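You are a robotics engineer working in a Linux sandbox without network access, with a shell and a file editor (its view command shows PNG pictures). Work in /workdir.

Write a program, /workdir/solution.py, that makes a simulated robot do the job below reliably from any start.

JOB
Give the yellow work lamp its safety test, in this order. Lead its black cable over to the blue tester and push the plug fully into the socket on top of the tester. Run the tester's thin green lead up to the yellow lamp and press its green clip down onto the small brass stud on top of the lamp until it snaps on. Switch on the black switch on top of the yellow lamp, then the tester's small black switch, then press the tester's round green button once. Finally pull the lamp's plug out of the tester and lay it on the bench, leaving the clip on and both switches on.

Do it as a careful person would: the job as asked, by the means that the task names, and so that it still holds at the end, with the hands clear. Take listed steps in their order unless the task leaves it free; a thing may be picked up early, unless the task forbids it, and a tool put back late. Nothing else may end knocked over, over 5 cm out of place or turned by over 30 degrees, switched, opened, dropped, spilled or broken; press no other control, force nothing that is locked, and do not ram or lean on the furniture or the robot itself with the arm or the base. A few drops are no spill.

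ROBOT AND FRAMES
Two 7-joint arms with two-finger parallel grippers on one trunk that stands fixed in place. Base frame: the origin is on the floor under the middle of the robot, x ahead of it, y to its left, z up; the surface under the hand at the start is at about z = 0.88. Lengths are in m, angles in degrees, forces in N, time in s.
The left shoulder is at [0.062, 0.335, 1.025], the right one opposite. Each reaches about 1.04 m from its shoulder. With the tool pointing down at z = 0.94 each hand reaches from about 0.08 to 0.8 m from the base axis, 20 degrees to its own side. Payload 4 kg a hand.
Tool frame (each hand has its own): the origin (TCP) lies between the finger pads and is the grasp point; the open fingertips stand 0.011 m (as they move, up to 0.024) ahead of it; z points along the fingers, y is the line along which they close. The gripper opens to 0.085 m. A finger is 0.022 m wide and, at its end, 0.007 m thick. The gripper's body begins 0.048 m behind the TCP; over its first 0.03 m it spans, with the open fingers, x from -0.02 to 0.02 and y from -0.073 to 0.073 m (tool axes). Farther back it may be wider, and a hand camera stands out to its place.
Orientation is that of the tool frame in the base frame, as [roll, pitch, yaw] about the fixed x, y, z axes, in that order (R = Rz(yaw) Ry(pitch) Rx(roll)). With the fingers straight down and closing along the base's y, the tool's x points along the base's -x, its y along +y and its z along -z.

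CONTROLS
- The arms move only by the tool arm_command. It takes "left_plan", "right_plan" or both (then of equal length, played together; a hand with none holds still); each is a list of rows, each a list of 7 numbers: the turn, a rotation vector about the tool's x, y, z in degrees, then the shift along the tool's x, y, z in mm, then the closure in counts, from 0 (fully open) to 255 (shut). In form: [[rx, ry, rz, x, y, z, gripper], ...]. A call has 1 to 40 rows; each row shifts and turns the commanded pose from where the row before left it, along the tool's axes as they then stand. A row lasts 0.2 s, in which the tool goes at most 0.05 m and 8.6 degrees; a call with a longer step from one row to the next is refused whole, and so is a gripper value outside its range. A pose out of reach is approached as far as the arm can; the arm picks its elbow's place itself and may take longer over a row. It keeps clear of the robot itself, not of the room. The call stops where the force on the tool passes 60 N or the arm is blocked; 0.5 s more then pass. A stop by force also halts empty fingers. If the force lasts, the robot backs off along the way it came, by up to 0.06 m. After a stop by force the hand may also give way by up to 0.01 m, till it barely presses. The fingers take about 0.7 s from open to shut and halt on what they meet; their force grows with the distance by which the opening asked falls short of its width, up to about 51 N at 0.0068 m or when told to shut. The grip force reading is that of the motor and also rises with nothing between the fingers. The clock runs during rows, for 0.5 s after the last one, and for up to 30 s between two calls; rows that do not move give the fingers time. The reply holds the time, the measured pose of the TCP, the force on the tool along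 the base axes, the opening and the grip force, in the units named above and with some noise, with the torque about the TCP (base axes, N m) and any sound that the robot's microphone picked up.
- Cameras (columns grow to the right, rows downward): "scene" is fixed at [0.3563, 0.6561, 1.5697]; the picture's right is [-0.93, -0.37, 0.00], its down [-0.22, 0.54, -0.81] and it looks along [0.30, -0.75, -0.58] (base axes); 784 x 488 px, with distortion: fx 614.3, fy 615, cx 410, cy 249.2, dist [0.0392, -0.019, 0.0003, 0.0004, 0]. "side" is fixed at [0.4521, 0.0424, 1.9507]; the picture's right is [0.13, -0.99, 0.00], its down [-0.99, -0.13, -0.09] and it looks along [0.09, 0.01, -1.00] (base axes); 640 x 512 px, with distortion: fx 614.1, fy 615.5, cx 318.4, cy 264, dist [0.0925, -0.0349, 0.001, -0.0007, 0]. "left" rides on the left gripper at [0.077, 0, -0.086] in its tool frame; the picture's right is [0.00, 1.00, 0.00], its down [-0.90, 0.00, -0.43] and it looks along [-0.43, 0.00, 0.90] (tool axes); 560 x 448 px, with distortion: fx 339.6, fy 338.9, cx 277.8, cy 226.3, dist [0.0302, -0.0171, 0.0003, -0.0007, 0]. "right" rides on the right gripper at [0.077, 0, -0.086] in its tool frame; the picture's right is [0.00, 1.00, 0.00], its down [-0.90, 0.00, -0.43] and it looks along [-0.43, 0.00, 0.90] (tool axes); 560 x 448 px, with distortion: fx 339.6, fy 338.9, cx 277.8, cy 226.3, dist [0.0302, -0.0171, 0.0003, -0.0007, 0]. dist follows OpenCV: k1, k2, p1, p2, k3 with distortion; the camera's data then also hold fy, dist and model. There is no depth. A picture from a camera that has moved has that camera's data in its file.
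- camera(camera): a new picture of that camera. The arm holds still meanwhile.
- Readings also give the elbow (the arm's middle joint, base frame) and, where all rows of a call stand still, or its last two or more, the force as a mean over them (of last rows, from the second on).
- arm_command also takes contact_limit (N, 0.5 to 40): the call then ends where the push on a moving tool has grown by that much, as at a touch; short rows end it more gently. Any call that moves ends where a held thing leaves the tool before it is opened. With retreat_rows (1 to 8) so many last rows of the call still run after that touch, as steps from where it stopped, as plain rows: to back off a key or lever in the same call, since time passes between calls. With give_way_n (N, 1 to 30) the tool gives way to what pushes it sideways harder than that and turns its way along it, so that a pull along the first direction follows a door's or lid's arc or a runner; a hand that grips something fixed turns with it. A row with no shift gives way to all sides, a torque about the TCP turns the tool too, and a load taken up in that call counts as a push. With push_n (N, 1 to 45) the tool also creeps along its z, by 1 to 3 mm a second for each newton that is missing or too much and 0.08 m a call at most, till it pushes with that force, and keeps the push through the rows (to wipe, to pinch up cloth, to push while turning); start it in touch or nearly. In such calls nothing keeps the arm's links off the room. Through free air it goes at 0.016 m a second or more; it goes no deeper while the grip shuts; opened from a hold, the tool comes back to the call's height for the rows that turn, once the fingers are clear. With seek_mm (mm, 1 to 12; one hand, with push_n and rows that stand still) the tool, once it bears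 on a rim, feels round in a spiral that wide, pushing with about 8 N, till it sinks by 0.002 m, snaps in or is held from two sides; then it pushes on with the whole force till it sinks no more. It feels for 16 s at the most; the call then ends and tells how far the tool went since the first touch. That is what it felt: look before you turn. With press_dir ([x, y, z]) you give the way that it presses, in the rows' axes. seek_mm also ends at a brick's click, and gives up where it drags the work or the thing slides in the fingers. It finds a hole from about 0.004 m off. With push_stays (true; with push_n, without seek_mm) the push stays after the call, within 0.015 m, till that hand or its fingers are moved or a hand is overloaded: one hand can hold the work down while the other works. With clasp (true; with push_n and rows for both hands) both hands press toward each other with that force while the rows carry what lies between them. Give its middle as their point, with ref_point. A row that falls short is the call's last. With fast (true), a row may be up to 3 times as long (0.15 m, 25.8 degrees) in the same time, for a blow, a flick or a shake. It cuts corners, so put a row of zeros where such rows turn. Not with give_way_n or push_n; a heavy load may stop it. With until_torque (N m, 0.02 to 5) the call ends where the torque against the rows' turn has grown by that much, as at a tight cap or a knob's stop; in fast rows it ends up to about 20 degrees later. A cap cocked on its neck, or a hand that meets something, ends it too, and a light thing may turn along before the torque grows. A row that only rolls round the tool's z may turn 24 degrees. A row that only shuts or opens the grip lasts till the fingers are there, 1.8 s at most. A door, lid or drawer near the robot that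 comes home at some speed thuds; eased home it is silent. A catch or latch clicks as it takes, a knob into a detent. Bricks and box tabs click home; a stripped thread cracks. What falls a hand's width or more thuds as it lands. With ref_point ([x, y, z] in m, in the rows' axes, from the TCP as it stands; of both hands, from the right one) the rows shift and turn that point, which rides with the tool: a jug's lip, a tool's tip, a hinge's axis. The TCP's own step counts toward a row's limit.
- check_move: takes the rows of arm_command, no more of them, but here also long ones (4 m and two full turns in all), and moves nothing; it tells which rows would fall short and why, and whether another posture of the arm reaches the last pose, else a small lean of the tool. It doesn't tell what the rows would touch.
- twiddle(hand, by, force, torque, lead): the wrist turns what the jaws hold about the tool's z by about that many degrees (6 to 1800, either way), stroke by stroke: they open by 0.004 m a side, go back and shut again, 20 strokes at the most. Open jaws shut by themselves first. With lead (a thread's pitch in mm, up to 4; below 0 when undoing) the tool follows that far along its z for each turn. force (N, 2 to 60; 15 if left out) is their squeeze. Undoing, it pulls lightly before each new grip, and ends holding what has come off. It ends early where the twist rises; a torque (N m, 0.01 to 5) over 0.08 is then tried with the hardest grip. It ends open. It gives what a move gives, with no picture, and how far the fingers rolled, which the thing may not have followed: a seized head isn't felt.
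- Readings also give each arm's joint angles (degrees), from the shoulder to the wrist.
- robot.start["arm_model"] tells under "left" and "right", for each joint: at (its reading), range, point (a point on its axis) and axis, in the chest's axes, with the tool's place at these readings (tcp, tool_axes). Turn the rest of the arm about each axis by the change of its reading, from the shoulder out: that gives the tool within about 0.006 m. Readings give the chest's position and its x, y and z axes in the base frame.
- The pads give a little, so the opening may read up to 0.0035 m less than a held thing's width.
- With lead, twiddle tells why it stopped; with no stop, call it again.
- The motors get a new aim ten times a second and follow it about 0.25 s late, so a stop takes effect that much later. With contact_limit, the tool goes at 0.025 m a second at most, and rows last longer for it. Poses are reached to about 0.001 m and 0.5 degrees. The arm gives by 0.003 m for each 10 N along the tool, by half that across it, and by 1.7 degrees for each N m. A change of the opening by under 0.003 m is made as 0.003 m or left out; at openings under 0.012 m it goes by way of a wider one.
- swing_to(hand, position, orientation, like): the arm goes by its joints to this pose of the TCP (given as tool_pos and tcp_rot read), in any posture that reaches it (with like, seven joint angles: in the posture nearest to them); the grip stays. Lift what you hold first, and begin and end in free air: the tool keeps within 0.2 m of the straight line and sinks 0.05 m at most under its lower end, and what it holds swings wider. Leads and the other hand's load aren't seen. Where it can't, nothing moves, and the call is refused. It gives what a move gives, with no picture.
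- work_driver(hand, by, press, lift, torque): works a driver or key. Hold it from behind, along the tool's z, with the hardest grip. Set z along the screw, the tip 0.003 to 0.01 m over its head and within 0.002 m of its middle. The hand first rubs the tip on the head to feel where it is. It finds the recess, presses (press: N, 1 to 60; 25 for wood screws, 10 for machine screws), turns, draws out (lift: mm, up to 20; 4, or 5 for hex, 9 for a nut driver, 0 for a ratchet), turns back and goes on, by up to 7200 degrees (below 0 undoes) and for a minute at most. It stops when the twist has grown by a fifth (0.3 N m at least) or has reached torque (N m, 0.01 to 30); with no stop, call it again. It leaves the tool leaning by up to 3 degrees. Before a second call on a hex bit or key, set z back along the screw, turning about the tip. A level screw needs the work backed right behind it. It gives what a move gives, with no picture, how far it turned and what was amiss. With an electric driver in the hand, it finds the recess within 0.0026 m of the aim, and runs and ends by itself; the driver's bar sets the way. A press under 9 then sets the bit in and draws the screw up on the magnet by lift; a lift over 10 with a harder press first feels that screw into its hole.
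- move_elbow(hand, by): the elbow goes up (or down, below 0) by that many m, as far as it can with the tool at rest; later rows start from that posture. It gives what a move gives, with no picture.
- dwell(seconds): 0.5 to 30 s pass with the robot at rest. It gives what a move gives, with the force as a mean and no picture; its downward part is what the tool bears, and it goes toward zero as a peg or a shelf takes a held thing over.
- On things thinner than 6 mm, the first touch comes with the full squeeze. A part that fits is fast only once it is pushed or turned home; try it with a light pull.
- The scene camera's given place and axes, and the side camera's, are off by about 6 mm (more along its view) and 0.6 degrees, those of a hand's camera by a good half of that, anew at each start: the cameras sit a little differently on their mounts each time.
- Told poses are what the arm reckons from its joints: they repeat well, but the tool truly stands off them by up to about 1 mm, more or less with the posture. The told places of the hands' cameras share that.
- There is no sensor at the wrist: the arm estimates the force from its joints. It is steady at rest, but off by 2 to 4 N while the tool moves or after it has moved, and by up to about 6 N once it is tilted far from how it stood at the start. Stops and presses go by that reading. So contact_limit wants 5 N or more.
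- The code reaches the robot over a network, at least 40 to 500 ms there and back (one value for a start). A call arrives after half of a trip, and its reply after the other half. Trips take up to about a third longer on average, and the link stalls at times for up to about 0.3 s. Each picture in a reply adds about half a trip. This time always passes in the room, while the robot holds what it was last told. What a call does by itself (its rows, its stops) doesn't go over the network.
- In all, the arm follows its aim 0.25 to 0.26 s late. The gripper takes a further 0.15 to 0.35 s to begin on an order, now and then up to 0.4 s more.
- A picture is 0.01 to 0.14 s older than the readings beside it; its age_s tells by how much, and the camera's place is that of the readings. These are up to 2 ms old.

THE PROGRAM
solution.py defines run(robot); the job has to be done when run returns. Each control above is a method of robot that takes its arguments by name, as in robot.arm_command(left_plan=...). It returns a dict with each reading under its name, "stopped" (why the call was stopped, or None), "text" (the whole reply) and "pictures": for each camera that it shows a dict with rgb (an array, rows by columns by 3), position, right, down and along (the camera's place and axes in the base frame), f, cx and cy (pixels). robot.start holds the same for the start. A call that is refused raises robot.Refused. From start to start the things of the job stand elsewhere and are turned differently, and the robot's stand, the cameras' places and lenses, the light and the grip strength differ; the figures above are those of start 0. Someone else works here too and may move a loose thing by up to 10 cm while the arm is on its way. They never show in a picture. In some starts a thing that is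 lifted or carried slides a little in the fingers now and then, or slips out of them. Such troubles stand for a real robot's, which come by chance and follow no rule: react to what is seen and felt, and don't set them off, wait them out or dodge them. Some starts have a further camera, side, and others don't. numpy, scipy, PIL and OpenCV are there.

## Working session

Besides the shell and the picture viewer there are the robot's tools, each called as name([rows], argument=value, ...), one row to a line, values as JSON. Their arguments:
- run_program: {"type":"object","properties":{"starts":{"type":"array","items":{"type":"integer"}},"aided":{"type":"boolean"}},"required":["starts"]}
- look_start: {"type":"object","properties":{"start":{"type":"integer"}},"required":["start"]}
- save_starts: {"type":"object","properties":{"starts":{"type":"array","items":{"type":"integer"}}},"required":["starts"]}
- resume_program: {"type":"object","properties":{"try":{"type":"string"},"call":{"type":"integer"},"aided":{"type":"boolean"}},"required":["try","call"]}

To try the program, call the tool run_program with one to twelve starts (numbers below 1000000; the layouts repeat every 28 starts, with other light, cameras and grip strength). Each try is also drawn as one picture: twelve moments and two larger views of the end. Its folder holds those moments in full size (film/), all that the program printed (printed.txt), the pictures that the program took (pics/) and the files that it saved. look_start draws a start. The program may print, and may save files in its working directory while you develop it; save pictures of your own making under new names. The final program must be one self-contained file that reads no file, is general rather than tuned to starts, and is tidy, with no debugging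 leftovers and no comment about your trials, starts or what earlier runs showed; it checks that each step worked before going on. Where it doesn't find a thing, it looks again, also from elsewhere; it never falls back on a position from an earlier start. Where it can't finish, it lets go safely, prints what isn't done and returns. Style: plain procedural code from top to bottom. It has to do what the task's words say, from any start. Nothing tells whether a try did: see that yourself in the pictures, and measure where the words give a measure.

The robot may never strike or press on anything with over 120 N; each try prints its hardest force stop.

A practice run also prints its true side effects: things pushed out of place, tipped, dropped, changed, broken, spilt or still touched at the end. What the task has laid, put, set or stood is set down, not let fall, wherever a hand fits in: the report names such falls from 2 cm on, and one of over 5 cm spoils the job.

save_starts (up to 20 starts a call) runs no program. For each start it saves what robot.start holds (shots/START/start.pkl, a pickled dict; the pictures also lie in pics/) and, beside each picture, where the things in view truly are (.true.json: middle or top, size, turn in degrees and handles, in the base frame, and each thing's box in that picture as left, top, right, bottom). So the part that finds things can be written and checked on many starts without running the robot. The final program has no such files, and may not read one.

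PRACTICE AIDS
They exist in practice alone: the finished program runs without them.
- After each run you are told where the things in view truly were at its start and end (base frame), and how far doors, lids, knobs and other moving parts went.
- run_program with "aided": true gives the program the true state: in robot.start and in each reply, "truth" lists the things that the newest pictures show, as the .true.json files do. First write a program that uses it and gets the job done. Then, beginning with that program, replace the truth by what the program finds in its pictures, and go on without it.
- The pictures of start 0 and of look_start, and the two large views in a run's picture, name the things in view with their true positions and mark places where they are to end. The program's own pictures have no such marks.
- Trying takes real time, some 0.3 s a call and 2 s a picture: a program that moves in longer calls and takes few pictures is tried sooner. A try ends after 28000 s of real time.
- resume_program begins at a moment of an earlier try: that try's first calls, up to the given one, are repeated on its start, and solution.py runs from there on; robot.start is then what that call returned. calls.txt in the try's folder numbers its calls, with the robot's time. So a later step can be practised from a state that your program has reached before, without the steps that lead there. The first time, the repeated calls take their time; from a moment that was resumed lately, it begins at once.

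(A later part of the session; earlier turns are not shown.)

```bash
cd /workdir; ls dev dev/parts; wc -l dev/parts/*.py; cat dev/build.sh; ls runs | tail -20
```

```text
dev:
aimerr.py
base.py
build.sh
cf.py
clipsum.py
dbg.py
ed.py
fake.py
feval.py
fset.py
geo.py
grips.py
k1.py
k2.py
lampmove.py
lg.sh
lib.py
mkres.py
mkres2.py
model0.py
mont.py
mv.py
off.py
parts
parts_013
parts_016
parts_017
parts_029
parts_031
parts_033
parts_035
parts_036
parts_037
parts_043
parts_050
pm.py
pushes.py
res.sh
rv.py
sec.sh
solution_044_clean.py
solution_050_clean.py
story.py
summ.py
swstat.py
t1.py
t2.py
t3.py
t_ik.py
trace.py
w1.py
w2.py
w3.py
w4.py
w5.py
wf.py
x_base.py
x_collect.py
x_drop.py
x_dump.py
x_exp.py
x_film.py
x_limit.py
x_mech.py
x_plug.py
x_pull.py
x_push.py
x_see.py
x_state.py
x_sw.py
x_tog.py

dev/parts:
00_head.py
10_geometry.py
20_arm.py
30_room.py
40_motion.py
50_camera.py
55_vision.py
60_find.py
70_carry.py
80_steps.py
99_run.py
    69 dev/parts/00_head.py
    97 dev/parts/10_geometry.py
    95 dev/parts/20_arm.py
   124 dev/parts/30_room.py
   227 dev/parts/40_motion.py
    82 dev/parts/50_camera.py
   185 dev/parts/55_vision.py
   422 dev/parts/60_find.py
   442 dev/parts/70_carry.py
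   348 dev/parts/80_steps.py
    71 dev/parts/99_run.py
  2162 total
#!/bin/bash
cd /workdir
cat dev/parts/*.py "$@" > solution.py
python3 -m py_compile solution.py && wc -l solution.py
051_start429
051_start431
051_start433
051_start435
051_start437
052_start441
052_start442
052_start444
052_start446
053_start435
054_start435
055_start435
056_start127
056_start379
056_start435
057_start127
057_start155
057_start435
057_start439
057_start440
```

```bash
cd /workdir; cat dev/parts/70_carry.py
```

```text
# ---------------------------------------------------------------- picking up and carrying

# The openings that the jaws read on the plug: its sides, its ends, its neck, and from its top to the tips of its pins.
SIDES, ENDS, NECK, PINS = 0.0363, 0.0402, 0.0102, 0.044

# The same across and along the clip, and on its lead.
BARREL, LENGTH, LEAD = 0.0217, 0.0345, 0.003

# Grips that are only good for moving a thing to a better place on the bench.
MAKESHIFT = (NECK, PINS, LENGTH, LEAD)

# How much wider than a thing the jaws open.
SPARE = 0.022

# Balls that cover a thing, in its own frame.
BULK = {"plug": np.array([[0, 0, -0.004, 0.028]]), "clip": np.array([[0, 0, -0.004, 0.013], [0, 0, 0.006, 0.013]])}


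def grip_pose(middle, around, lean, depth, width):
    """A tool pose from above a thing, closing along its y turned by around; the fingertips pass middle by depth."""
    rotation = turn(UP, around) @ turn((0, 1, 0), -lean) @ np.diag([1.0, -1.0, -1.0])
    return backed(frame(rotation, middle), tip_reach(width) - depth)


def depth_for(lean, room=0.0112):
    """How far leaning fingertips may pass a thing's middle and still keep off what is this far under it."""
    return (room - 0.011 * abs(math.sin(math.radians(lean)))) / math.cos(math.radians(lean))


def last_pose(name):
    """How a thing lies, or how it lay before it was picked up."""
    return known[name] if name in known else known["taken from"]


def grips_on_lying_clip():
    """Grips that close level, across the clip and along it; beside the black cable they are shallow, to miss it."""
    clip, across, along = last_pose("clip"), [], []
    beside_cable = (np.linalg.norm(known["cable"] - clip[:3, 3], axis=1) < 0.025).any()
    upward, rooms = bearing(clip[2, :3]), (0.0035,) if beside_cable else (0.0085, 0.0065)
    lying = frame(turn(UP, upward) @ turn((0, 1, 0), 90))
    for side, room, slant in itertools.product((-1, 1), rooms, range(-30, 51, 10)):
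        around, depth, shallow = upward + 90 + 90 * side, depth_for(slant, room), (0.0085 - room) / 0.002
        middle = (0, 0, min(0.006, 0.008 - slant / 1e4))
        across.append((grip_pose(middle, around, side * (90 - slant), depth, BARREL), shallow + (side < 0)))
        along.append((lying @ grip_pose((0, 0, 0), 90 * side, slant, depth, LENGTH), 6 + shallow + (slant / 30) ** 2))
    return {BARREL: across, LENGTH: along}


def grips_on_lead():
    """Grips on the clip's lead, with the fingertips down to what the clip rests on."""
    clip, lead, grips = last_pose("clip"), known["lead"], []
    for index, back, lean in itertools.product((3, 4, 5), (0, 180), range(-30, 31, 10)):
        spot = (*lead[index, :2], clip[2, 3] - resting_height(clip))
        pose = grip_pose(spot, bearing(lead[index + 1] - lead[index - 1]) + back, lean, depth_for(lean, -0.0005), LEAD)
        grips.append((inverse(clip) @ pose, 2 * (index + 1) + (lean / 20) ** 2))
    return grips


def grips_on_lying_plug():
    """Grips that close level on the plug's top and on the tips of its pins."""
    plug, grips = last_pose("plug"), []
    middle = plug[:3, 3] - 0.008 * level(bearing(plug[:3, 2]))
    for side, askew, lean in itertools.product((-90, 90), (0, -20, 20), range(-60, 61, 10)):
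        pose = grip_pose(middle, bearing(plug[:3, 2]) + side + askew, lean, depth_for(lean, 0.012), PINS)
        grips.append((inverse(plug) @ pose, 7 + (lean / 40) ** 2 + abs(askew) / 5))
    return grips


def resting_height(clip):
    """How high the middle of the clip is over what it stands or lies on."""
    return 0.017 if clip[2, 2] > 0.5 else 0.011


def grips_for(name):
    """For each width that a thing may be held by: tool poses in its own frame, each with a cost."""
    leans = range(-70, 71, 10)
    if name == "clip" and last_pose(name)[2, 2] < 0.5:
        return {**grips_on_lying_clip(), LEAD: grips_on_lead()}
    if name == "clip":
        return {BARREL: [(grip_pose((0, 0, 0.006), around, lean, depth_for(lean), BARREL), ((lean - 15) / 50) ** 2)
                         for around in range(0, 360, 20) for lean in leans], LEAD: grips_on_lead()}
    grips = {SIDES: [(grip_pose((0, along, 0), around, lean, depth_for(lean), SIDES),
                      ((lean - 15) / 50) ** 2 + 150 * abs(along))
                     for along in (0, -0.011, 0.009) for around in (90, 270) for lean in leans],
             ENDS: [(grip_pose((0, 0, 0), around, side * lean, -0.0075, ENDS), 4 + (lean / 60) ** 2)
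                    for around in (0, 180) for side in (-1, 1) for lean in range(40, 141, 10)]}
    if not plug_in_socket():
        necks = [frame(turn((0, 1, 0), roll), (0, -0.035, 0.001)) for roll in range(0, 360, 15)]
        grips[NECK] = [(neck @ grip_pose((0, 0, 0), around, side * lean, 0.006, NECK), 6 + (lean / 40) ** 2)
                       for neck in necks for around, side in ((90, 1), (270, -1)) for lean in (0, 20, 40)]
    if abs(last_pose(name)[2, 2]) < 0.6:
        grips[PINS] = grips_on_lying_plug()
    return grips


def load_of(name, hold):
    return np.c_[placed(hold, BULK[name][:, :3]), BULK[name][:, 3]]


def cost_of_working(hand, name, poses, width):
    """A cost for gripping or letting go at these tool poses; off the bench, that goes with a hard push or pull."""
    at_work, drawn_back = (awkwardness(hand, tools, width, None, (name, "other arm"))
                           for tools in (shifted(poses, 0.002 * UP), backed(poses, 0.055)))
    return 0.7 * at_work + 0.5 * drawn_back + effort(hand, poses) * (poses[:, 2, 3] > BENCH_Z + 0.1)


def cost_of_placing(hand, name, goals, grips, width):
    """A cost for each of the goals, which are poses of the thing with their own costs, and each of the grips."""
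    places = np.array([goal @ grips for goal, _ in goals])
    costs = cost_of_working(hand, name, places.reshape(-1, 4, 4), width + SPARE / 2).reshape(len(goals), -1)
    return costs + [[cost] for _, cost in goals]


def turned_from(start, goals):
    """The goals, dearer by the turn from start, which twists the thing's cable."""
    return [(goal, cost + (turn_between(goal, start) / 120) ** 2) for goal, cost in goals]


def wrist_heading(hand, poses):
    """How tool poses are turned about the upright, counted the way round that the wrist's range allows."""
    arm = bearing(backed(poses, WRIST_TO_TCP)[..., :3, 3] - shoulder(hand))
    heading = np.degrees(np.arctan2(poses[..., 1, 0] + poses[..., 0, 1], poses[..., 0, 0] - poses[..., 1, 1]))
    return arm + wrapped(heading - arm)


def sweep_round_lamp(start, goal):
    """The angle by which the plug goes round the lamp from start to goal, the way that winds the cable less round it.

    Between the lamp and the wall there has to be room for the hand.
    """
    lamp = known["lamp"]
    back, first, last = (bearing(way) for way in (lamp[:3, 1], (start - lamp)[:3, 3], (goal - lamp)[:3, 3]))
    wound, short = wrapped(first - back), wrapped(last - first)

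    def cost(sweep):
        cramped = room_at(lamp[:3, 3] + 0.11 * level(first + sweep / 2), boxes_of("wall")) < 0.1
        return abs(wound + sweep) + abs(sweep) + 1000 * cramped

    return short if abs(short) < 110 else min(short, short - math.copysign(360, short), key=cost)


def cost_of_coiling(hand, name, goals, grips):
    """For each of the goals and grips, a cost for a coil of cable round the plug, which tends to get under it."""
    if name != "plug":
        return 0.0
    start, ends = last_pose(name), np.array([goal for goal, _ in goals])
    spins = wrist_heading(hand, ends[:, None] @ grips) - wrist_heading(hand, start @ grips)
    windings = known["winding"] + np.array([[sweep_round_lamp(start, end)] for end in ends]) - spins
    return (np.maximum(np.abs(windings) - 130, 0) / 37) ** 2 + (np.maximum(np.abs(spins) - 180, 0) / 60) ** 2


def cable_in_jaws(pose, width):
    """A cost for the cable that the fingers would meet on their way to this pose, and more if it runs across them."""
    x, y, z = placed(inverse(pose), known["cable"]).T
    near = (np.abs(x) < 0.025) & (np.abs(y) < width / 2 + 0.009) & (z > -0.1) & (z < 0.026)
    if near.sum() < 5:
        return 0.0
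    course = np.linalg.eigh(np.cov(x[near], y[near]))[1][:, -1]
    return math.sqrt(np.clip((0.016 - np.abs(x[near])) / 0.008, 0, 1).sum()) * (0.3 + course[0] ** 2)


def cost_of_picking(hand, name, poses, width):
    """A cost for gripping a thing at these tool poses; the socket takes a pull that needs the wrist near the body."""
    costs = cost_of_working(hand, name, poses, width + SPARE)
    for index in np.flatnonzero(np.isfinite(costs)):
        costs[index] += cable_in_jaws(poses[index], width + SPARE)
    for tried_hand, tried in known["tried"]:
        alike = (distance_between(poses, tried) < 0.02) * np.clip(1.5 - turn_between(poses, tried) / 22, 0, 2)
        costs += alike * (2.5 if tried_hand == hand else 0.5)
    if name == "plug" and plug_in_socket():
        wrists = backed(poses, WRIST_TO_TCP)[:, :2, 3]
        costs += ((np.linalg.norm(wrists - shoulder(hand)[:2], axis=1) - 0.44) / 0.04) ** 2
    return costs


def plan_carry(name, goals):
    """Ways to take a thing to one of the goals or else to a better place on the bench, the best first.

    Each is a hand, the tool's pose in the thing's frame and the width held.
    """
    plans, halts = [], stopovers(name, goals)
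    for hand, (width, choices) in itertools.product(HANDS, grips_for(name).items()):
        grips = np.array([grip for grip, _ in choices])
        costs = cost_of_picking(hand, name, known[name] @ grips, width) + [cost for _, cost in choices]
        usable, onward = np.argsort(costs)[:np.isfinite(costs).sum()], np.full(len(grips), np.inf)
        for ends, some in (([] if width in MAKESHIFT else goals, usable[:150]), (halts, usable[:16])):
            if ends and len(some):
                placing = cost_of_placing(hand, name, turned_from(known[name], ends), grips[some], width)
                placing += cost_of_coiling(hand, name, ends, grips[some])
                onward[some] = np.minimum(onward[some], placing.min(axis=0))
        plans += [(cost, hand, grip, width) for cost, grip in zip(costs + onward, grips) if np.isfinite(cost)]
    return [plan[1:] for plan in sorted(plans, key=lambda plan: plan[0])]


def best_goal(hand, name, goals):
    """The goal that suits the way in which the hand holds the thing, or None."""
    grip = inverse(known["hold"])[None]
    costs = cost_of_placing(hand, name, turned_from(held_pose(hand), goals), grip, known["grip width"])
    costs += cost_of_coiling(hand, name, goals, grip)
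    return goals[np.argmin(costs)][0] if np.isfinite(costs.min()) else None


def cost_of_going_on(name, poses, goals):
    """For each of these poses on the bench, a cost for the best way to take the thing from there to a goal."""
    best = np.full(len(poses), 80.0)
    for hand, (width, choices) in itertools.product(HANDS, grips_for(name).items()):
        if width not in MAKESHIFT:
            grips = np.array([grip for grip, _ in choices])
            costs = cost_of_placing(hand, name, goals, grips, width).min(axis=0) + [cost for _, cost in choices]
            for index in np.argsort(costs)[:min(14, np.isfinite(costs).sum())]:
                best = np.minimum(best, costs[index] + cost_of_working(hand, name, poses @ grips[index], width + SPARE))
    return best


def bench_goals(name, onward):
    """Poses on free parts of the bench round the tester, each with a cost that includes the way to any onward goals.

    The plug stands on its pins or lies on its side, best between tester and wall. The clip stands or lies as it did,
    on the robot's side, where its lead does not cross the black cable.
    """
    if name == "plug":
        stances = [(turn((0, 1, 0), roll), PLUG_HALF[0], 0 if onward else 8) for roll in (-90, 90)]
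        stances.append((np.eye(3), 0.031, 0))
        spots = [(x, y, 8 * math.hypot(x - 0.16, y - 0.15) + 25 * max(0, -x))
                 for x in (-0.16, -0.05, 0.04, 0.15, 0.2) for y in (0.11, 0.17, 0.23, 0.29)]
    else:
        stances = [(last_pose(name)[:3, :3], resting_height(last_pose(name)), 0)]
        spots = [(x, y, 15 * math.hypot(x + 0.13, y - 0.3))
                 for x in (-0.17, -0.13, -0.08) for y in (0.1, 0.18, 0.27, 0.32, 0.38)]
    poses, costs = [], []
    for (x, y, spot_cost), (stance, height, cost) in itertools.product(spots, stances):
        spot = placed(known["tester"], (x, y, height))
        room = room_at(spot, obstacles(("bench", name)))
        cost += spot_cost + 20 * max(0, 0.08 - room)
        for yaw in range(0, 360, 45) if room > 0.045 else ():
            poses.append(frame(turn(UP, yaw) @ stance, spot))
            costs.append(cost + (name == "plug") * (wrapped(yaw - 135) / 120) ** 2)
    if onward and poses:
        costs = costs + 0.4 * cost_of_going_on(name, np.array(poses), onward)
    return list(zip(poses, costs))


def stopovers(name, goals):
    """The poses on the bench, dearer by the new grip that they take, and the more so the more there have been."""
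    surcharge = (20 if name == "plug" else 35) + 5 * known["laid down"].count(name)
    return [(pose, cost + surcharge) for pose, cost in bench_goals(name, goals)]


def holds(hand):
    """Whether the jaws are shut on the thing last gripped."""
    return known["holder"] == hand and opening(hand) > 0.6 * known["grip width"]


def let_go(hand, width):
    """Opens the fingers and draws them back."""
    known["holder"] = None
    set_fingers(hand, width)
    forget_strain(hand)
    move(hand, backed(aim(hand), 0.02), shifted(backed(aim(hand), 0.045), 0.015 * UP), pace=0.015)


def spread_cable(hand, name, pose, width):
    """Opens shut fingers just short of the thing, which pushes strands of cable out of their way to this pose."""
    tips = np.array([(x, y, tip_reach(0)) for x in np.linspace(-0.011, 0.011, 7) for y in (-0.007, 0.007)])
    stops = [backed(pose, back) for back in np.arange(0.055, 0.0, -0.001)]
    free = list(itertools.takewhile(lambda stop: room_at(placed(stop, tips), boxes_of(name)).min() > 0.001, stops))
    if free:
        move(hand, free[-1], pace=0.005, contact_limit=6)
    set_fingers(hand, width + SPARE)


def close_on(hand, name, grip, width):
    """From just above the thing, places it once more and grips it; tells whether it is held well enough.

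    With the cable caught too, the grip is not firm; that will do to move a plug out of a place where grips failed.
    """
    view, in_socket = take_picture(hand), name == "plug" and plug_in_socket()
    if width != LEAD and not (in_socket and socket_is_filled([view])):
        pose, share = fit([view], SHAPES[name], known[name], (0.002, 0.002, 0.001, 1, 1, 2), (14, 8, 5, 3, 2))
        if share < 0.3:
            return False
        sunk = BENCH_Z + resting_height(pose) - pose[2, 3] if name == "clip" else 0.0
        known[name] = shifted(pose, max(sunk, 0.0) * UP)
    pose, way = known[name] @ grip, [backed(known[name] @ grip, 0.035)]
    if opening(hand) < width:
        spread_cable(hand, name, pose, width)
        way = []
    if not move(hand, *way, pose, pace=0.005, contact_limit=12) or off_aim(hand, 0.003):
        let_go(hand, width + SPARE)
        return False
    set_fingers(hand, 0)
    excess = opening(hand) - width
    fits = abs(excess) < (0.0017 if name == "plug" else 0.0021)
    may_be_loose = width in (NECK, PINS) or name == "plug" and not in_socket and known["tried"]
    if not (fits or may_be_loose and -0.004 < excess < 0.012):
        let_go(hand, width + SPARE)
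        return False
    firm = fits and width not in MAKESHIFT
    known.update({"holder": hand, "hold": inverse(grip), "held": name, "firm": firm, "grip width": opening(hand)})
    known["taken from"] = known.pop(name)
    return True


def nudge(name):
    """Pushes a thing that lies too awkwardly for any grip toward more room, with shut fingertips."""
    middle = np.r_[known[name][:2, 3], max(known[name][2, 3] - 0.008, BENCH_Z + 0.012)]
    hand, strokes, costs = nearer_hand(middle), [], []
    for way, heading, tilt in itertools.product(range(0, 360, 30), range(-90, 91, 30), (0, 20, 40)):
        touch = backed(tool_pose(middle, heading, tilt), tip_reach(0))
        strokes.append([shifted(touch, along * level(way)) for along in (-0.045, 0.0, 0.04)])
        room = room_at(middle + 0.07 * level(way), obstacles(("bench", name)))
        costs.append(100 * max(0, 0.1 - room) + level(way)[0] + known["random"].uniform())
    park(other_hand(hand))
    for poses, leave_out in zip(np.swapaxes(strokes, 0, 1), ((), (name,), (name,))):
        costs = costs + awkwardness(hand, poses, 0.0, None, leave_out) / 3
    stroke = strokes[np.argmin(costs)]
    want_fingers(hand, 0)
    if np.isfinite(costs.min()) and travel(hand, backed(stroke[0], 0.05)):
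        move(hand, *stroke, pace=0.005, contact_limit=10)
        move(hand, backed(aim(hand), 0.05), pace=0.015)


def take_hold(name, goals):
    """Grips the plug or the clip, fit for one of the goals or else for the bench; gives the hand, or None."""
    in_socket, plans = name == "plug" and plug_in_socket(), plan_carry(name, goals)
    if not plans and not in_socket:
        nudge(name)
    for hand, grip, width in plans[:4]:
        pose = known[name] @ grip
        comes_shut = width not in (NECK, LEAD) and (in_socket or cable_in_jaws(pose, width + SPARE) > 0)
        want_fingers(hand, 0 if comes_shut else width + SPARE)
        if distance_between(aim(other_hand(hand)), pose) < 0.35:
            park(other_hand(hand))
        arrived = travel(hand, backed(pose, 0.055))
        if arrived and in_socket:
            swing_elbow_in(hand)
        if arrived and close_on(hand, name, grip, width):
            return hand
        known["tried"].append((hand, pose))
        if arrived:
            break
    return None


def lift(hand):
    """Lifts what was just gripped back the way the fingers came; tells whether it came along."""
    out = shifted(backed(aim(hand), 0.03), 0.004 * UP)
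    return move(hand, out, shifted(out, 0.02 * UP), pace=0.012) and holds(hand)


def check_hold(hand, name, views):
    """Measures how the thing sits in the fingers, from views of this very moment; tells whether it has stayed put.

    It can only slide along the pads.
    """
    colour, parts, floor = SHAPES[name]
    shape, tool = (colour, [placed(known["hold"], part) for part in parts], floor), measured(hand)
    pose, share = fit(views, shape, tool, (0.001, 0.0003, 0.001, 0.3, 1.5, 0.3), (10, 6, 3, 2))
    slid, slid_share = fit(views, shape, tool, (0.004, 0.0005, 0.004, 0.5, 4, 0.5), (30, 20, 12, 6, 3, 2))
    has_slid = slid_share > share + 0.15
    if max(share, slid_share) > 0.3:
        known["hold"] = inverse(tool) @ (slid if has_slid else pose) @ known["hold"]
    return share > 0.3 and not has_slid


def check_hold_from_aside(hand, name):
    """Measures how the thing sits in the fingers with the help of the other hand's camera."""
    closing = measured(hand)[:3, 1]
    side = look_at(other_hand(hand), held_pose(hand)[:3, 3], 0.24, lambda ways: 4 * (1 - np.abs(ways @ closing)))
    check_hold(hand, name, [view for view in (take_picture(hand), side) if view])


def held_pose(hand):
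    return measured(hand) @ known["hold"]


def carry(hand, name, goal):
    """Takes the held thing to a pose, keeping it low; tells whether it is there and still held."""
    def height(route):
        return 3 * max(0, route[:, 2, 3].max() - max(route[-1, 2, 3], aim(hand)[2, 3]))

    tool, load = goal @ inverse(known["hold"]), load_of(name, known["hold"])
    return travel(hand, tool, load, pace=0.025, extra_cost=height) and holds(hand)


def carry_over(hand, name, goals):
    """Takes the held thing just over the best of the goals that there is a way to; gives that goal, or None."""
    for _ in range(4):
        goal = best_goal(hand, name, goals) if goals and holds(hand) else None
        if goal is None or carry(hand, name, shifted(goal, 0.02 * UP)):
            return goal
        goals = [(pose, cost) for pose, cost in goals
                 if distance_between(pose, goal) > 0.01 or turn_between(pose, goal) > 50]
    return None


def carry_by(hand, spots, goal):
    """Takes the plug on its way to goal to the best of these spots, if it can; leaning forward adds to its reach."""
    here = held_pose(hand)
    poses = np.array([frame(turn((0, 1, 0), -lean) @ pose[:3, :3], spot)
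                      for pose in between(here, goal, np.linspace(0, 1, 5)) for lean in (0, 15, 30) for spot in spots])
    costs = awkwardness(hand, poses @ inverse(known["hold"]), opening(hand), load_of("plug", known["hold"]))
    costs += 5 * poses[:, 2, 3] + turn_between(poses, here) / 200
    if holds(hand) and np.isfinite(costs.min()):
        carry(hand, "plug", poses[np.argmin(costs)])


def lead_round_lamp(hand, goal):
    """Where the lamp is in the way, takes the plug low past it."""
    lamp, here = known["lamp"], held_pose(hand)
    start, sweep = bearing((here - lamp)[:3, 3]), sweep_round_lamp(here, goal)
    for share in (0.5, 0.85) if abs(sweep) >= 110 else ():
        carry_by(hand, [lamp[:3, 3] + reach * level(start + share * sweep) + rise * UP
                        for reach in (0.11, 0.14, 0.17) for rise in (0.09, 0.13, 0.18)], goal)


def lead_over_lever(hand, goal):
    """From the robot's side the plug goes high round the tester's lever, which its cable would otherwise pull over."""
    if (inverse(known["tester"]) @ held_pose(hand))[0, 3] < TESTER_PIVOT[0]:
        for x in (-0.1, 0.05):
            carry_by(hand, [placed(known["tester"], (x, y, z)) for y in (0.23, 0.19) for z in (0.16, 0.2)], goal)


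def lay_down(hand, name, onward=()):
    """Sets the held thing down on the bench, handy for any onward goals, or failing that right below, and lets go."""
    if holds(hand):
        carry_over(hand, name, bench_goals(name, onward))
    if holds(hand):
        move(hand, shifted(aim(hand), (BENCH_Z + 0.005 - held_pose(hand)[2, 3]) * UP), pace=0.003, contact_limit=6)
    if holds(hand):
        known[name] = held_pose(hand)
        known["laid down"].append(name)
    let_go(hand, known["grip width"] + SPARE)
    travel(hand, shifted(backed(aim(hand), 0.03), 0.03 * UP), pace=0.02)


def put_away(hand, name, goals):
    """After a try that failed: lays down what is still held, handy for the next try, and looks over the bench anew."""
    lay_down(hand, name, goals)
    survey()
```

```bash
cd /workdir; cat dev/parts/80_steps.py dev/parts/99_run.py
```

```text
# ---------------------------------------------------------------- the steps of the test

def push_plug_home(hand):
    """Pushes the held plug down into the socket, feeling for the holes if its pins stand on the face."""
    listen()
    move(hand, shifted(aim(hand), -(above_home(held_pose(hand)) + 0.002) * UP), pace=0.002, contact_limit=8)
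    if above_home(held_pose(hand)) > 0.0135:
        press(hand, 15, seek_mm=6)
    press(hand, 25)
    if above_home(held_pose(hand)) > 0.0135 and not heard("snap"):
        return False
    press_till_snap(hand, (45,))
    known["plug"] = held_pose(hand)
    let_go(hand, known["grip width"] + 0.016)
    return True


def bring_in_low(hand, goal):
    """Brings the plug low over the socket from the lamp's side, so that the socket wipes the cable from under it."""
    side, load = known["tester"][:3, 1], load_of("plug", known["hold"])
    for aside, above in ((0.11, 0.012), (0.09, 0.025), (0.06, 0.035)):
        beside = shifted(goal, aside * side + above * UP)
        if awkwardness(hand, (beside @ inverse(known["hold"]))[None], opening(hand), load)[0] < 20:
            break
    if carry(hand, "plug", beside):
        check_hold(hand, "plug", [take_picture(hand)])
        way = [shifted(goal, away * side + 0.026 * UP) @ inverse(known["hold"]) for away in (0.7 * aside, 0)]
        clear = np.isfinite(trace(hand, [way], opening(hand), load_of("plug", known["hold"]))[0])
        if clear and move(hand, *way, pace=0.01, contact_limit=15):
            return holds(hand)
    return holds(hand) and carry(hand, "plug", shifted(goal, 0.042 * UP))


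def insert_plug(hand):
    """Takes the held plug to the socket, lines it up with the help of the other hand's camera and pushes it in."""
    goal = best_goal(hand, "plug", socket_goals() + stopovers("plug", socket_goals())) if known["firm"] else None
    if lift(hand):
        lead_round_lamp(hand, socket_goals()[0][0])
    if goal is None or on_bench(goal):
        return False
    lead_over_lever(hand, goal)
    if not (holds(hand) and bring_in_low(hand, goal)):
        return False
    for aside in (0.0, 0.0, 0.004, -0.004):
        check_hold_from_aside(hand, "plug")
        above = shifted(goal, 0.024 * UP + aside * np.cross(measured(hand)[:3, 1], UP))
        if not (settle_at(hand, above @ inverse(known["hold"])) and holds(hand)):
            return False
        if push_plug_home(hand):
            return True
        move(hand, shifted(aim(hand), 0.03 * UP), pace=0.01)
    return False


def look_at_plug():
    """Checks on the plug in the socket with both hands' cameras, from where they are, or else looks for it."""
    views = [take_picture(hand) for hand in HANDS]
    measure_winding(views)
    if heard("snap") and socket_is_filled(views):
        return True
    pose, share = fit(views, SHAPES["plug"], known["plug"], (0.003, 0.003, 0.006, 4, 4, 4), (16, 10, 6, 3, 2))
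    if share < 0.3:
        return socket_is_filled(views) or find_loose("plug")
    known["plug"] = pose
    return True


def hover_over(top, leave_out):
    """Brings shut fingertips over a point; gives the hand and the pose in which they touch it."""
    poses = np.array([backed(tool_pose(top, heading, tilt), tip_reach(0))
                      for heading in range(-90, 91, 15) for tilt in (0, 10, 20)])
    choices = []
    for hand in HANDS:
        costs = awkwardness(hand, poses, 0.0, None, leave_out + ("other arm",))
        costs += distance_between(poses, aim(hand)) + turn_between(poses, aim(hand)) / 200
        costs += angle_between(poses[:, :3, 2], -UP) / 20 + (angle_between(poses[:, :3, 0], (1, 0, 0)) / 90) ** 2
        choices += [(cost, hand, pose) for cost, pose in zip(costs, poses) if np.isfinite(cost)]
    for _, hand, pose in sorted(choices, key=lambda choice: choice[0])[:4]:
        park(other_hand(hand))
        want_fingers(hand, 0)
        if travel(hand, shifted(pose, 0.05 * UP)):
            return hand, pose
    return None, None


def press_on_plug():
    """Presses a plug that stands in the socket down with the fingertips."""
    hand, touch = hover_over(placed(known["plug"], PLUG_HALF * UP), ("plug", "socket"))
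    if hand:
        move(hand, shifted(touch, 0.01 * UP), pace=0.015)
        move(hand, shifted(touch, -0.02 * UP), pace=0.003, contact_limit=10)
        press_till_snap(hand, (25, 45))
        move(hand, shifted(aim(hand), 0.07 * UP), pace=0.02)


def stand_plug_in_socket():
    for _ in range(12):
        if not find_loose("plug"):
            return False
        if plug_in_socket():
            return True
        hand = take_hold("plug", socket_goals())
        if hand and not insert_plug(hand):
            put_away(hand, "plug", socket_goals())
        elif hand and look_at_plug() and plug_in_socket():
            return True
    return False


def plug_in():
    """The plug is home once it snaps in. Where hard presses bring no snap, it is taken out for a new try."""
    for tries_left in (2, 1, 0):
        if not stand_plug_in_socket():
            return False
        for _ in range(2):
            if plug_in_socket() and not heard("snap"):
                press_on_plug()
                look_at_plug()
        if plug_in_socket() and (heard("snap") or not tries_left and above_home(known["plug"]) < 0.001):
            known["plug"] = seated(known["plug"])
            return True
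        if plug_in_socket() and tries_left:
            unplug(socket_goals())
    return False


def stud_goals():
    """The clip's poses on the stud; its lead had better leave toward the tester and clear of the switch."""
    home = placed(known["lamp"], CLIP_HOME)
    to_tester, to_switch = bearing(placed(known["tester"], LEAD_START) - home), bearing(-known["lamp"][:3, 0])
    leads = np.arange(0, 360, 20)
    costs = (wrapped(leads - to_tester) / 100) ** 2 + 2 * (np.abs(wrapped(leads - to_switch)) < 50)
    return [(frame(turn(UP, lead + 90), home), cost) for lead, cost in zip(leads, costs)]


def snap_clip(hand):
    """Takes the held clip to the stud and presses till it snaps."""
    for again in (False, True):
        suits = holds(hand) and known["firm"] and best_goal(hand, "clip", stud_goals()) is not None
        view = suits and check_lamp(hand, load_of("clip", known["hold"]))
        goal = carry_over(hand, "clip", stud_goals()) if view else None
        if goal is None:
            return False
        if again or known["taken from"][2, 2] < 0.5 or not check_hold(hand, "clip", [take_picture(hand)]):
            check_hold_from_aside(hand, "clip")
        if not settle_at(hand, shifted(goal, 0.008 * UP) @ inverse(known["hold"])):
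            return False
        listen()
        move(hand, shifted(aim(hand), -0.02 * UP), pace=0.002, contact_limit=6)
        touches = holds(hand) and abs(held_pose(hand)[2, 3] - goal[2, 3]) < 0.011
        if touches and not press_till_snap(hand, (18, 30)):
            press(hand, 20, seek_mm=4)
            press_till_snap(hand, (45,))
        if heard("snap"):
            known["clip"] = goal
            let_go(hand, BARREL + 0.016)
            return True
        move(hand, shifted(aim(hand), 0.03 * UP), pace=0.01)
        park(other_hand(hand))
    return False


def clip_is_on(view):
    pose, share = fit([view], SHAPES["clip"], known["clip"], (0.002, 0.002, 0.002, 2, 2, 20), (12, 8, 5, 3, 2))
    return share > 0.3 and distance_between(pose, known["clip"]) < 0.008


def clip_on():
    hand = nearer_hand(known["lamp"][:3, 3])
    park(other_hand(hand))
    check_lamp(hand)
    for _ in range(8):
        if not find_loose("clip"):
            return False
        if heard("snap") and np.linalg.norm(known["clip"][:3, 3] - placed(known["lamp"], CLIP_HOME)) < 0.006:
            known["clip is on"] = True
            return True
        hand = take_hold("clip", stud_goals())
        if hand is None:
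            continue
        gripped_at = aim(hand)
        if not (lift(hand) and snap_clip(hand)):
            known["tried"].append((hand, gripped_at))
            put_away(hand, "clip", stud_goals())
        elif clip_is_on(take_picture(hand)):
            known["clip is on"] = True
            return True
    return False


def pivot_of(name, on=True):
    """The frame at a switch's pivot: the lever turns about x, and toward y to be on, or else to be off."""
    yaw, place = (0, LAMP_PIVOT) if name == "lamp" else (-90, TESTER_PIVOT)
    return known[name] @ frame(turn(UP, yaw if on else yaw + 180), place)


def switch_strokes(name, on):
    """Ways to grip a lever and turn it over that keep off the case under it, as tool poses, and a cost for each."""
    corners = [(x, y, tip_reach(0.02), 0.0015) for x in (-0.011, 0.011) for y in (-0.019, 0.019)]
    balls, case = np.vstack([corners, hand_balls(0.022)]), boxes_of(CASES[name])
    pivot, strokes, costs = pivot_of(name, on), [], []
    ways = itertools.product(range(0, 360, 15), range(-90, 91, 6), (-15, -5), (0, -0.005, 0.005))
    for around, lean, end, aside in ways:
        leans = pivot @ np.array([frame(turn((1, 0, 0), angle)) for angle in np.linspace(30, end, 4)])
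        grip = grip_pose((0, 0, 0), around, lean, 0.007, 0.01) @ frame(position=(aside, 0, 0))
        cost = abs(math.sin(math.radians(2 * around))) / 2 + (end + 15) / 5 + 200 * abs(aside)
        for height in np.arange(0.012, 0.0211, 0.001):
            stroke = leans @ shifted(grip, height * UP)
            stroke = np.array([backed(stroke[0], 0.035), *stroke, backed(stroke[-1], 0.02)])
            centres = balls[:, :3] @ stroke[:, :3, :3].transpose(0, 2, 1) + stroke[:, None, :3, 3]
            if (room_at(centres, case) > balls[:, 3]).all():
                strokes.append(stroke)
                costs.append(cost + 100 * height)
                break
    return inverse(pivot) @ np.array(strokes), np.array(costs)


def turn_lever(hand, name, on, stroke):
    """Grips the lever and turns it about its pivot, which neither pushes nor tips what it sits on."""
    want_fingers(hand, 0.022)
    if not travel(hand, pivot_of(name, on) @ stroke[0]):
        return False
    if name == "lamp":
        pose, share = fit([take_picture(hand)], SHAPES["lamp"], known["lamp"], (0.002, 0.002, 0.0002, 0.1, 0.1, 1))
        if share < 0.3:
            return False
        place_lamp(pose, [])
    poses = pivot_of(name, on) @ stroke
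    if not np.isfinite(trace(hand, [poses[1:]], 0.022, None, (f"{name} switch", CASES[name]))[0]):
        return False
    listen()
    turned = False
    if move(hand, poses[1], pace=0.005, contact_limit=8):
        set_fingers(hand, 0)
        turned = 0.005 < opening(hand) < 0.02 and move(hand, *poses[2:5], pace=0.015)
        set_fingers(hand, 0.022)
    forget_strain(hand)
    move(hand, backed(aim(hand), 0.02), pace=0.015)
    return lever_is_over(take_picture(hand), pivot_of(name, on), turned and heard("click"))


def push_lever(on, limit):
    """Pushes the lever of the bolted-down tester over with shut fingertips, along with any cable in front of it."""
    pivot = pivot_of("tester", on)
    hand, low = hover_over(placed(pivot, (0, -0.042, 0.011)), ("tester", "tester switch"))
    if hand is None:
        return False
    move(hand, low, pace=0.005, contact_limit=10)
    listen()
    move(hand, shifted(aim(hand), 0.032 * pivot[:3, 1]), pace=0.004, contact_limit=limit)
    clicked = heard("click")
    move(hand, shifted(aim(hand), -0.015 * pivot[:3, 1]), shifted(low, 0.05 * UP), pace=0.015)
    return lever_is_over(take_picture(hand), pivot, clicked)


def look_at_switch(name):
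    """A picture of a switch from above, or None."""
    hand = nearer_hand(pivot_of(name)[:3, 3])
    park(other_hand(hand))
    if name == "lamp":
        return check_lamp(hand)
    return look_at(hand, pivot_of(name)[:3, 3], 0.24, from_above, unseen=("tester switch",))


def set_switch(name, on):
    strokes, stroke_costs = switch_strokes(name, on)
    tried = {hand: np.zeros(len(strokes)) for hand in HANDS}
    for attempt in range(5):
        poses = pivot_of(name, on) @ strokes
        costs = {}
        for hand in HANDS:
            cost = awkwardness(hand, poses.reshape(-1, 4, 4), 0.022, None, (f"{name} switch", CASES[name], "other arm"))
            costs[hand] = cost.reshape(len(poses), -1).mean(axis=1) + stroke_costs + tried[hand]
            costs[hand] += distance_between(poses[:, 0], aim(hand)) + turn_between(poses[:, 0], aim(hand)) / 200
        hand = min(HANDS, key=lambda hand: costs[hand].min())
        best = np.argmin(costs[hand])
        if not np.isfinite(costs[hand][best]):
            return False
        park(other_hand(hand))
        if turn_lever(hand, name, on, strokes[best]) or name == "tester" and push_lever(on, 20 + 5 * attempt):
            return True
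        view = look_at_switch(name)
        if view and lever_is_over(view, pivot_of(name, on)):
            return True
        alike = turn_between(strokes[:, 1], strokes[best, 1]) < 25
        tried[hand] += 2 * alike
        tried[other_hand(hand)] += alike
    return False


def display(hand):
    """What the tester's display shows, as a unit vector of grey values."""
    view, steps = take_picture(hand), np.linspace(-1, 1, 60)
    points = placed(known["tester"], DISPLAY + grid(0.016 * steps, 0.045 * steps, 0.0))
    grey = sample(cv2.GaussianBlur(view["rgb"][..., 1], (0, 0), 1.5), project(view, points)).ravel()
    return unit(grey - grey.mean())


def run_test():
    """Presses the button once and waits till the display changes again, at the test's end."""
    hand, touch = hover_over(placed(known["tester"], BUTTON), ("button", "tester"))
    if hand is None:
        return False
    ready = display(hand)
    for limit in (12, 25, 40):
        listen()
        move(hand, shifted(touch, 0.01 * UP), pace=0.015)
        move(hand, shifted(touch, -0.02 * UP), pace=0.003, contact_limit=limit)
        move(hand, shifted(touch, 0.05 * UP), pace=0.02)
        running = display(hand)
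        if heard("click") or running @ ready < 0.8:
            for _ in range(6):
                call("dwell", seconds=2)
                if display(hand) @ running < 0.8:
                    break
            return True
    return False


def pull_plug(hand):
    """Pulls the gripped plug straight up; tells whether it came out and is still held."""
    start = aim(hand)
    if move(hand, shifted(start, 0.024 * UP), pace=0.003):
        move(hand, shifted(start, 0.055 * UP), pace=0.008)
    forget_strain(hand)
    return holds(hand) and above_home(held_pose(hand)) > 0.03


def unplug(onward=()):
    """Takes the plug out of the socket and to the bench, handy for any onward goals, and sees that it stays there."""
    known["cable"] = np.zeros((0, 3))
    for _ in range(6):
        in_socket = plug_in_socket()
        hand = take_hold("plug", [])
        if hand and (pull_plug(hand) if in_socket else lift(hand)):
            check_hold(hand, "plug", [take_picture(hand)])
            lay_down(hand, "plug", onward)
        elif hand:
            known["tried"].append((hand, aim(hand)))
            known["plug"] = held_pose(hand) if holds(hand) else known["taken from"]
            let_go(hand, known["grip width"] + SPARE)
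        if not find_loose("plug"):
            return False
        if on_bench(known["plug"]):
            return True
    return False


def get_ready():
    for hand in HANDS:
        if measured(hand)[2, 3] < 1.2:
            move(hand, shifted(measured(hand), 0.07 * UP))
        swing_to_rest(hand)
    for shift in (0.0, 0.05, -0.05):
        survey(shift)
        if "lamp" in known and find_tester():
            for place in places_for("clip", known["survey"], 1):
                known["clip"] = frame(position=place)
            return True
    return False


def check_switches(on):
    """Sees that both switches are on, or both off, and turns over one that is not; gives the lamp's picture or None."""
    for name in ("tester", "lamp"):
        view = look_at_switch(name)
        if not (view and (lever_is_over(view, pivot_of(name, on), True) or set_switch(name, on))):
            return None
    return view


def still_off():
    """A click before the switches' turn means that a cable may have put one of them on."""
    return not any("click" in line for line in known["sounds"]) or check_switches(False) is not None


def still_on():
    view = check_switches(True)
    return view is not None and clip_is_on(view)


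def clear_away():
    """Lays down whatever is still held and takes both hands out of the way."""
    for hand in HANDS:
        if holds(hand):
            lay_down(hand, known["held"])
    for hand in HANDS:
        park(hand)


def run(robot):
    start = robot.start
    known.clear()
    known.update({"robot": robot, "reading": start, "model": start["arm_model"],
                  "chest": np.array(start["chest position"]), "random": np.random.default_rng(0),
                  "fixed cameras": [camera for camera in start["pictures"] if camera not in HANDS],
                  "closure": dict.fromkeys(HANDS, 0), "holder": None, "mount error": {}, "gain": {},
                  "sounds": [], "listening from": 0, "tried": [], "laid down": [], "clip is on": False})
    known["aim"] = {hand: measured(hand) for hand in HANDS}
    steps = [("find the tester and the lamp", get_ready),
             ("plug the lamp into the tester", plug_in),
             ("keep both switches off till the clip is on", still_off),
             ("snap the clip onto the stud", clip_on),
             ("keep both switches off till their turn", still_off),
             ("switch the lamp on", lambda: set_switch("lamp", True)),
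             ("switch the tester on", lambda: set_switch("tester", True)),
             ("press the test button", run_test),
             ("unplug the lamp and lay the plug on the bench", unplug),
             ("see that the clip and both switches are still on", still_on)]
    try:
        while steps and steps[0][1]():
            print("Done:", steps.pop(0)[0])
    except (robot.Refused, ArithmeticError, LookupError, ValueError, cv2.error) as trouble:
        print("Giving up:", repr(trouble))
    for words, _ in steps:
        print("Not done:", words)
    clear_away()
```

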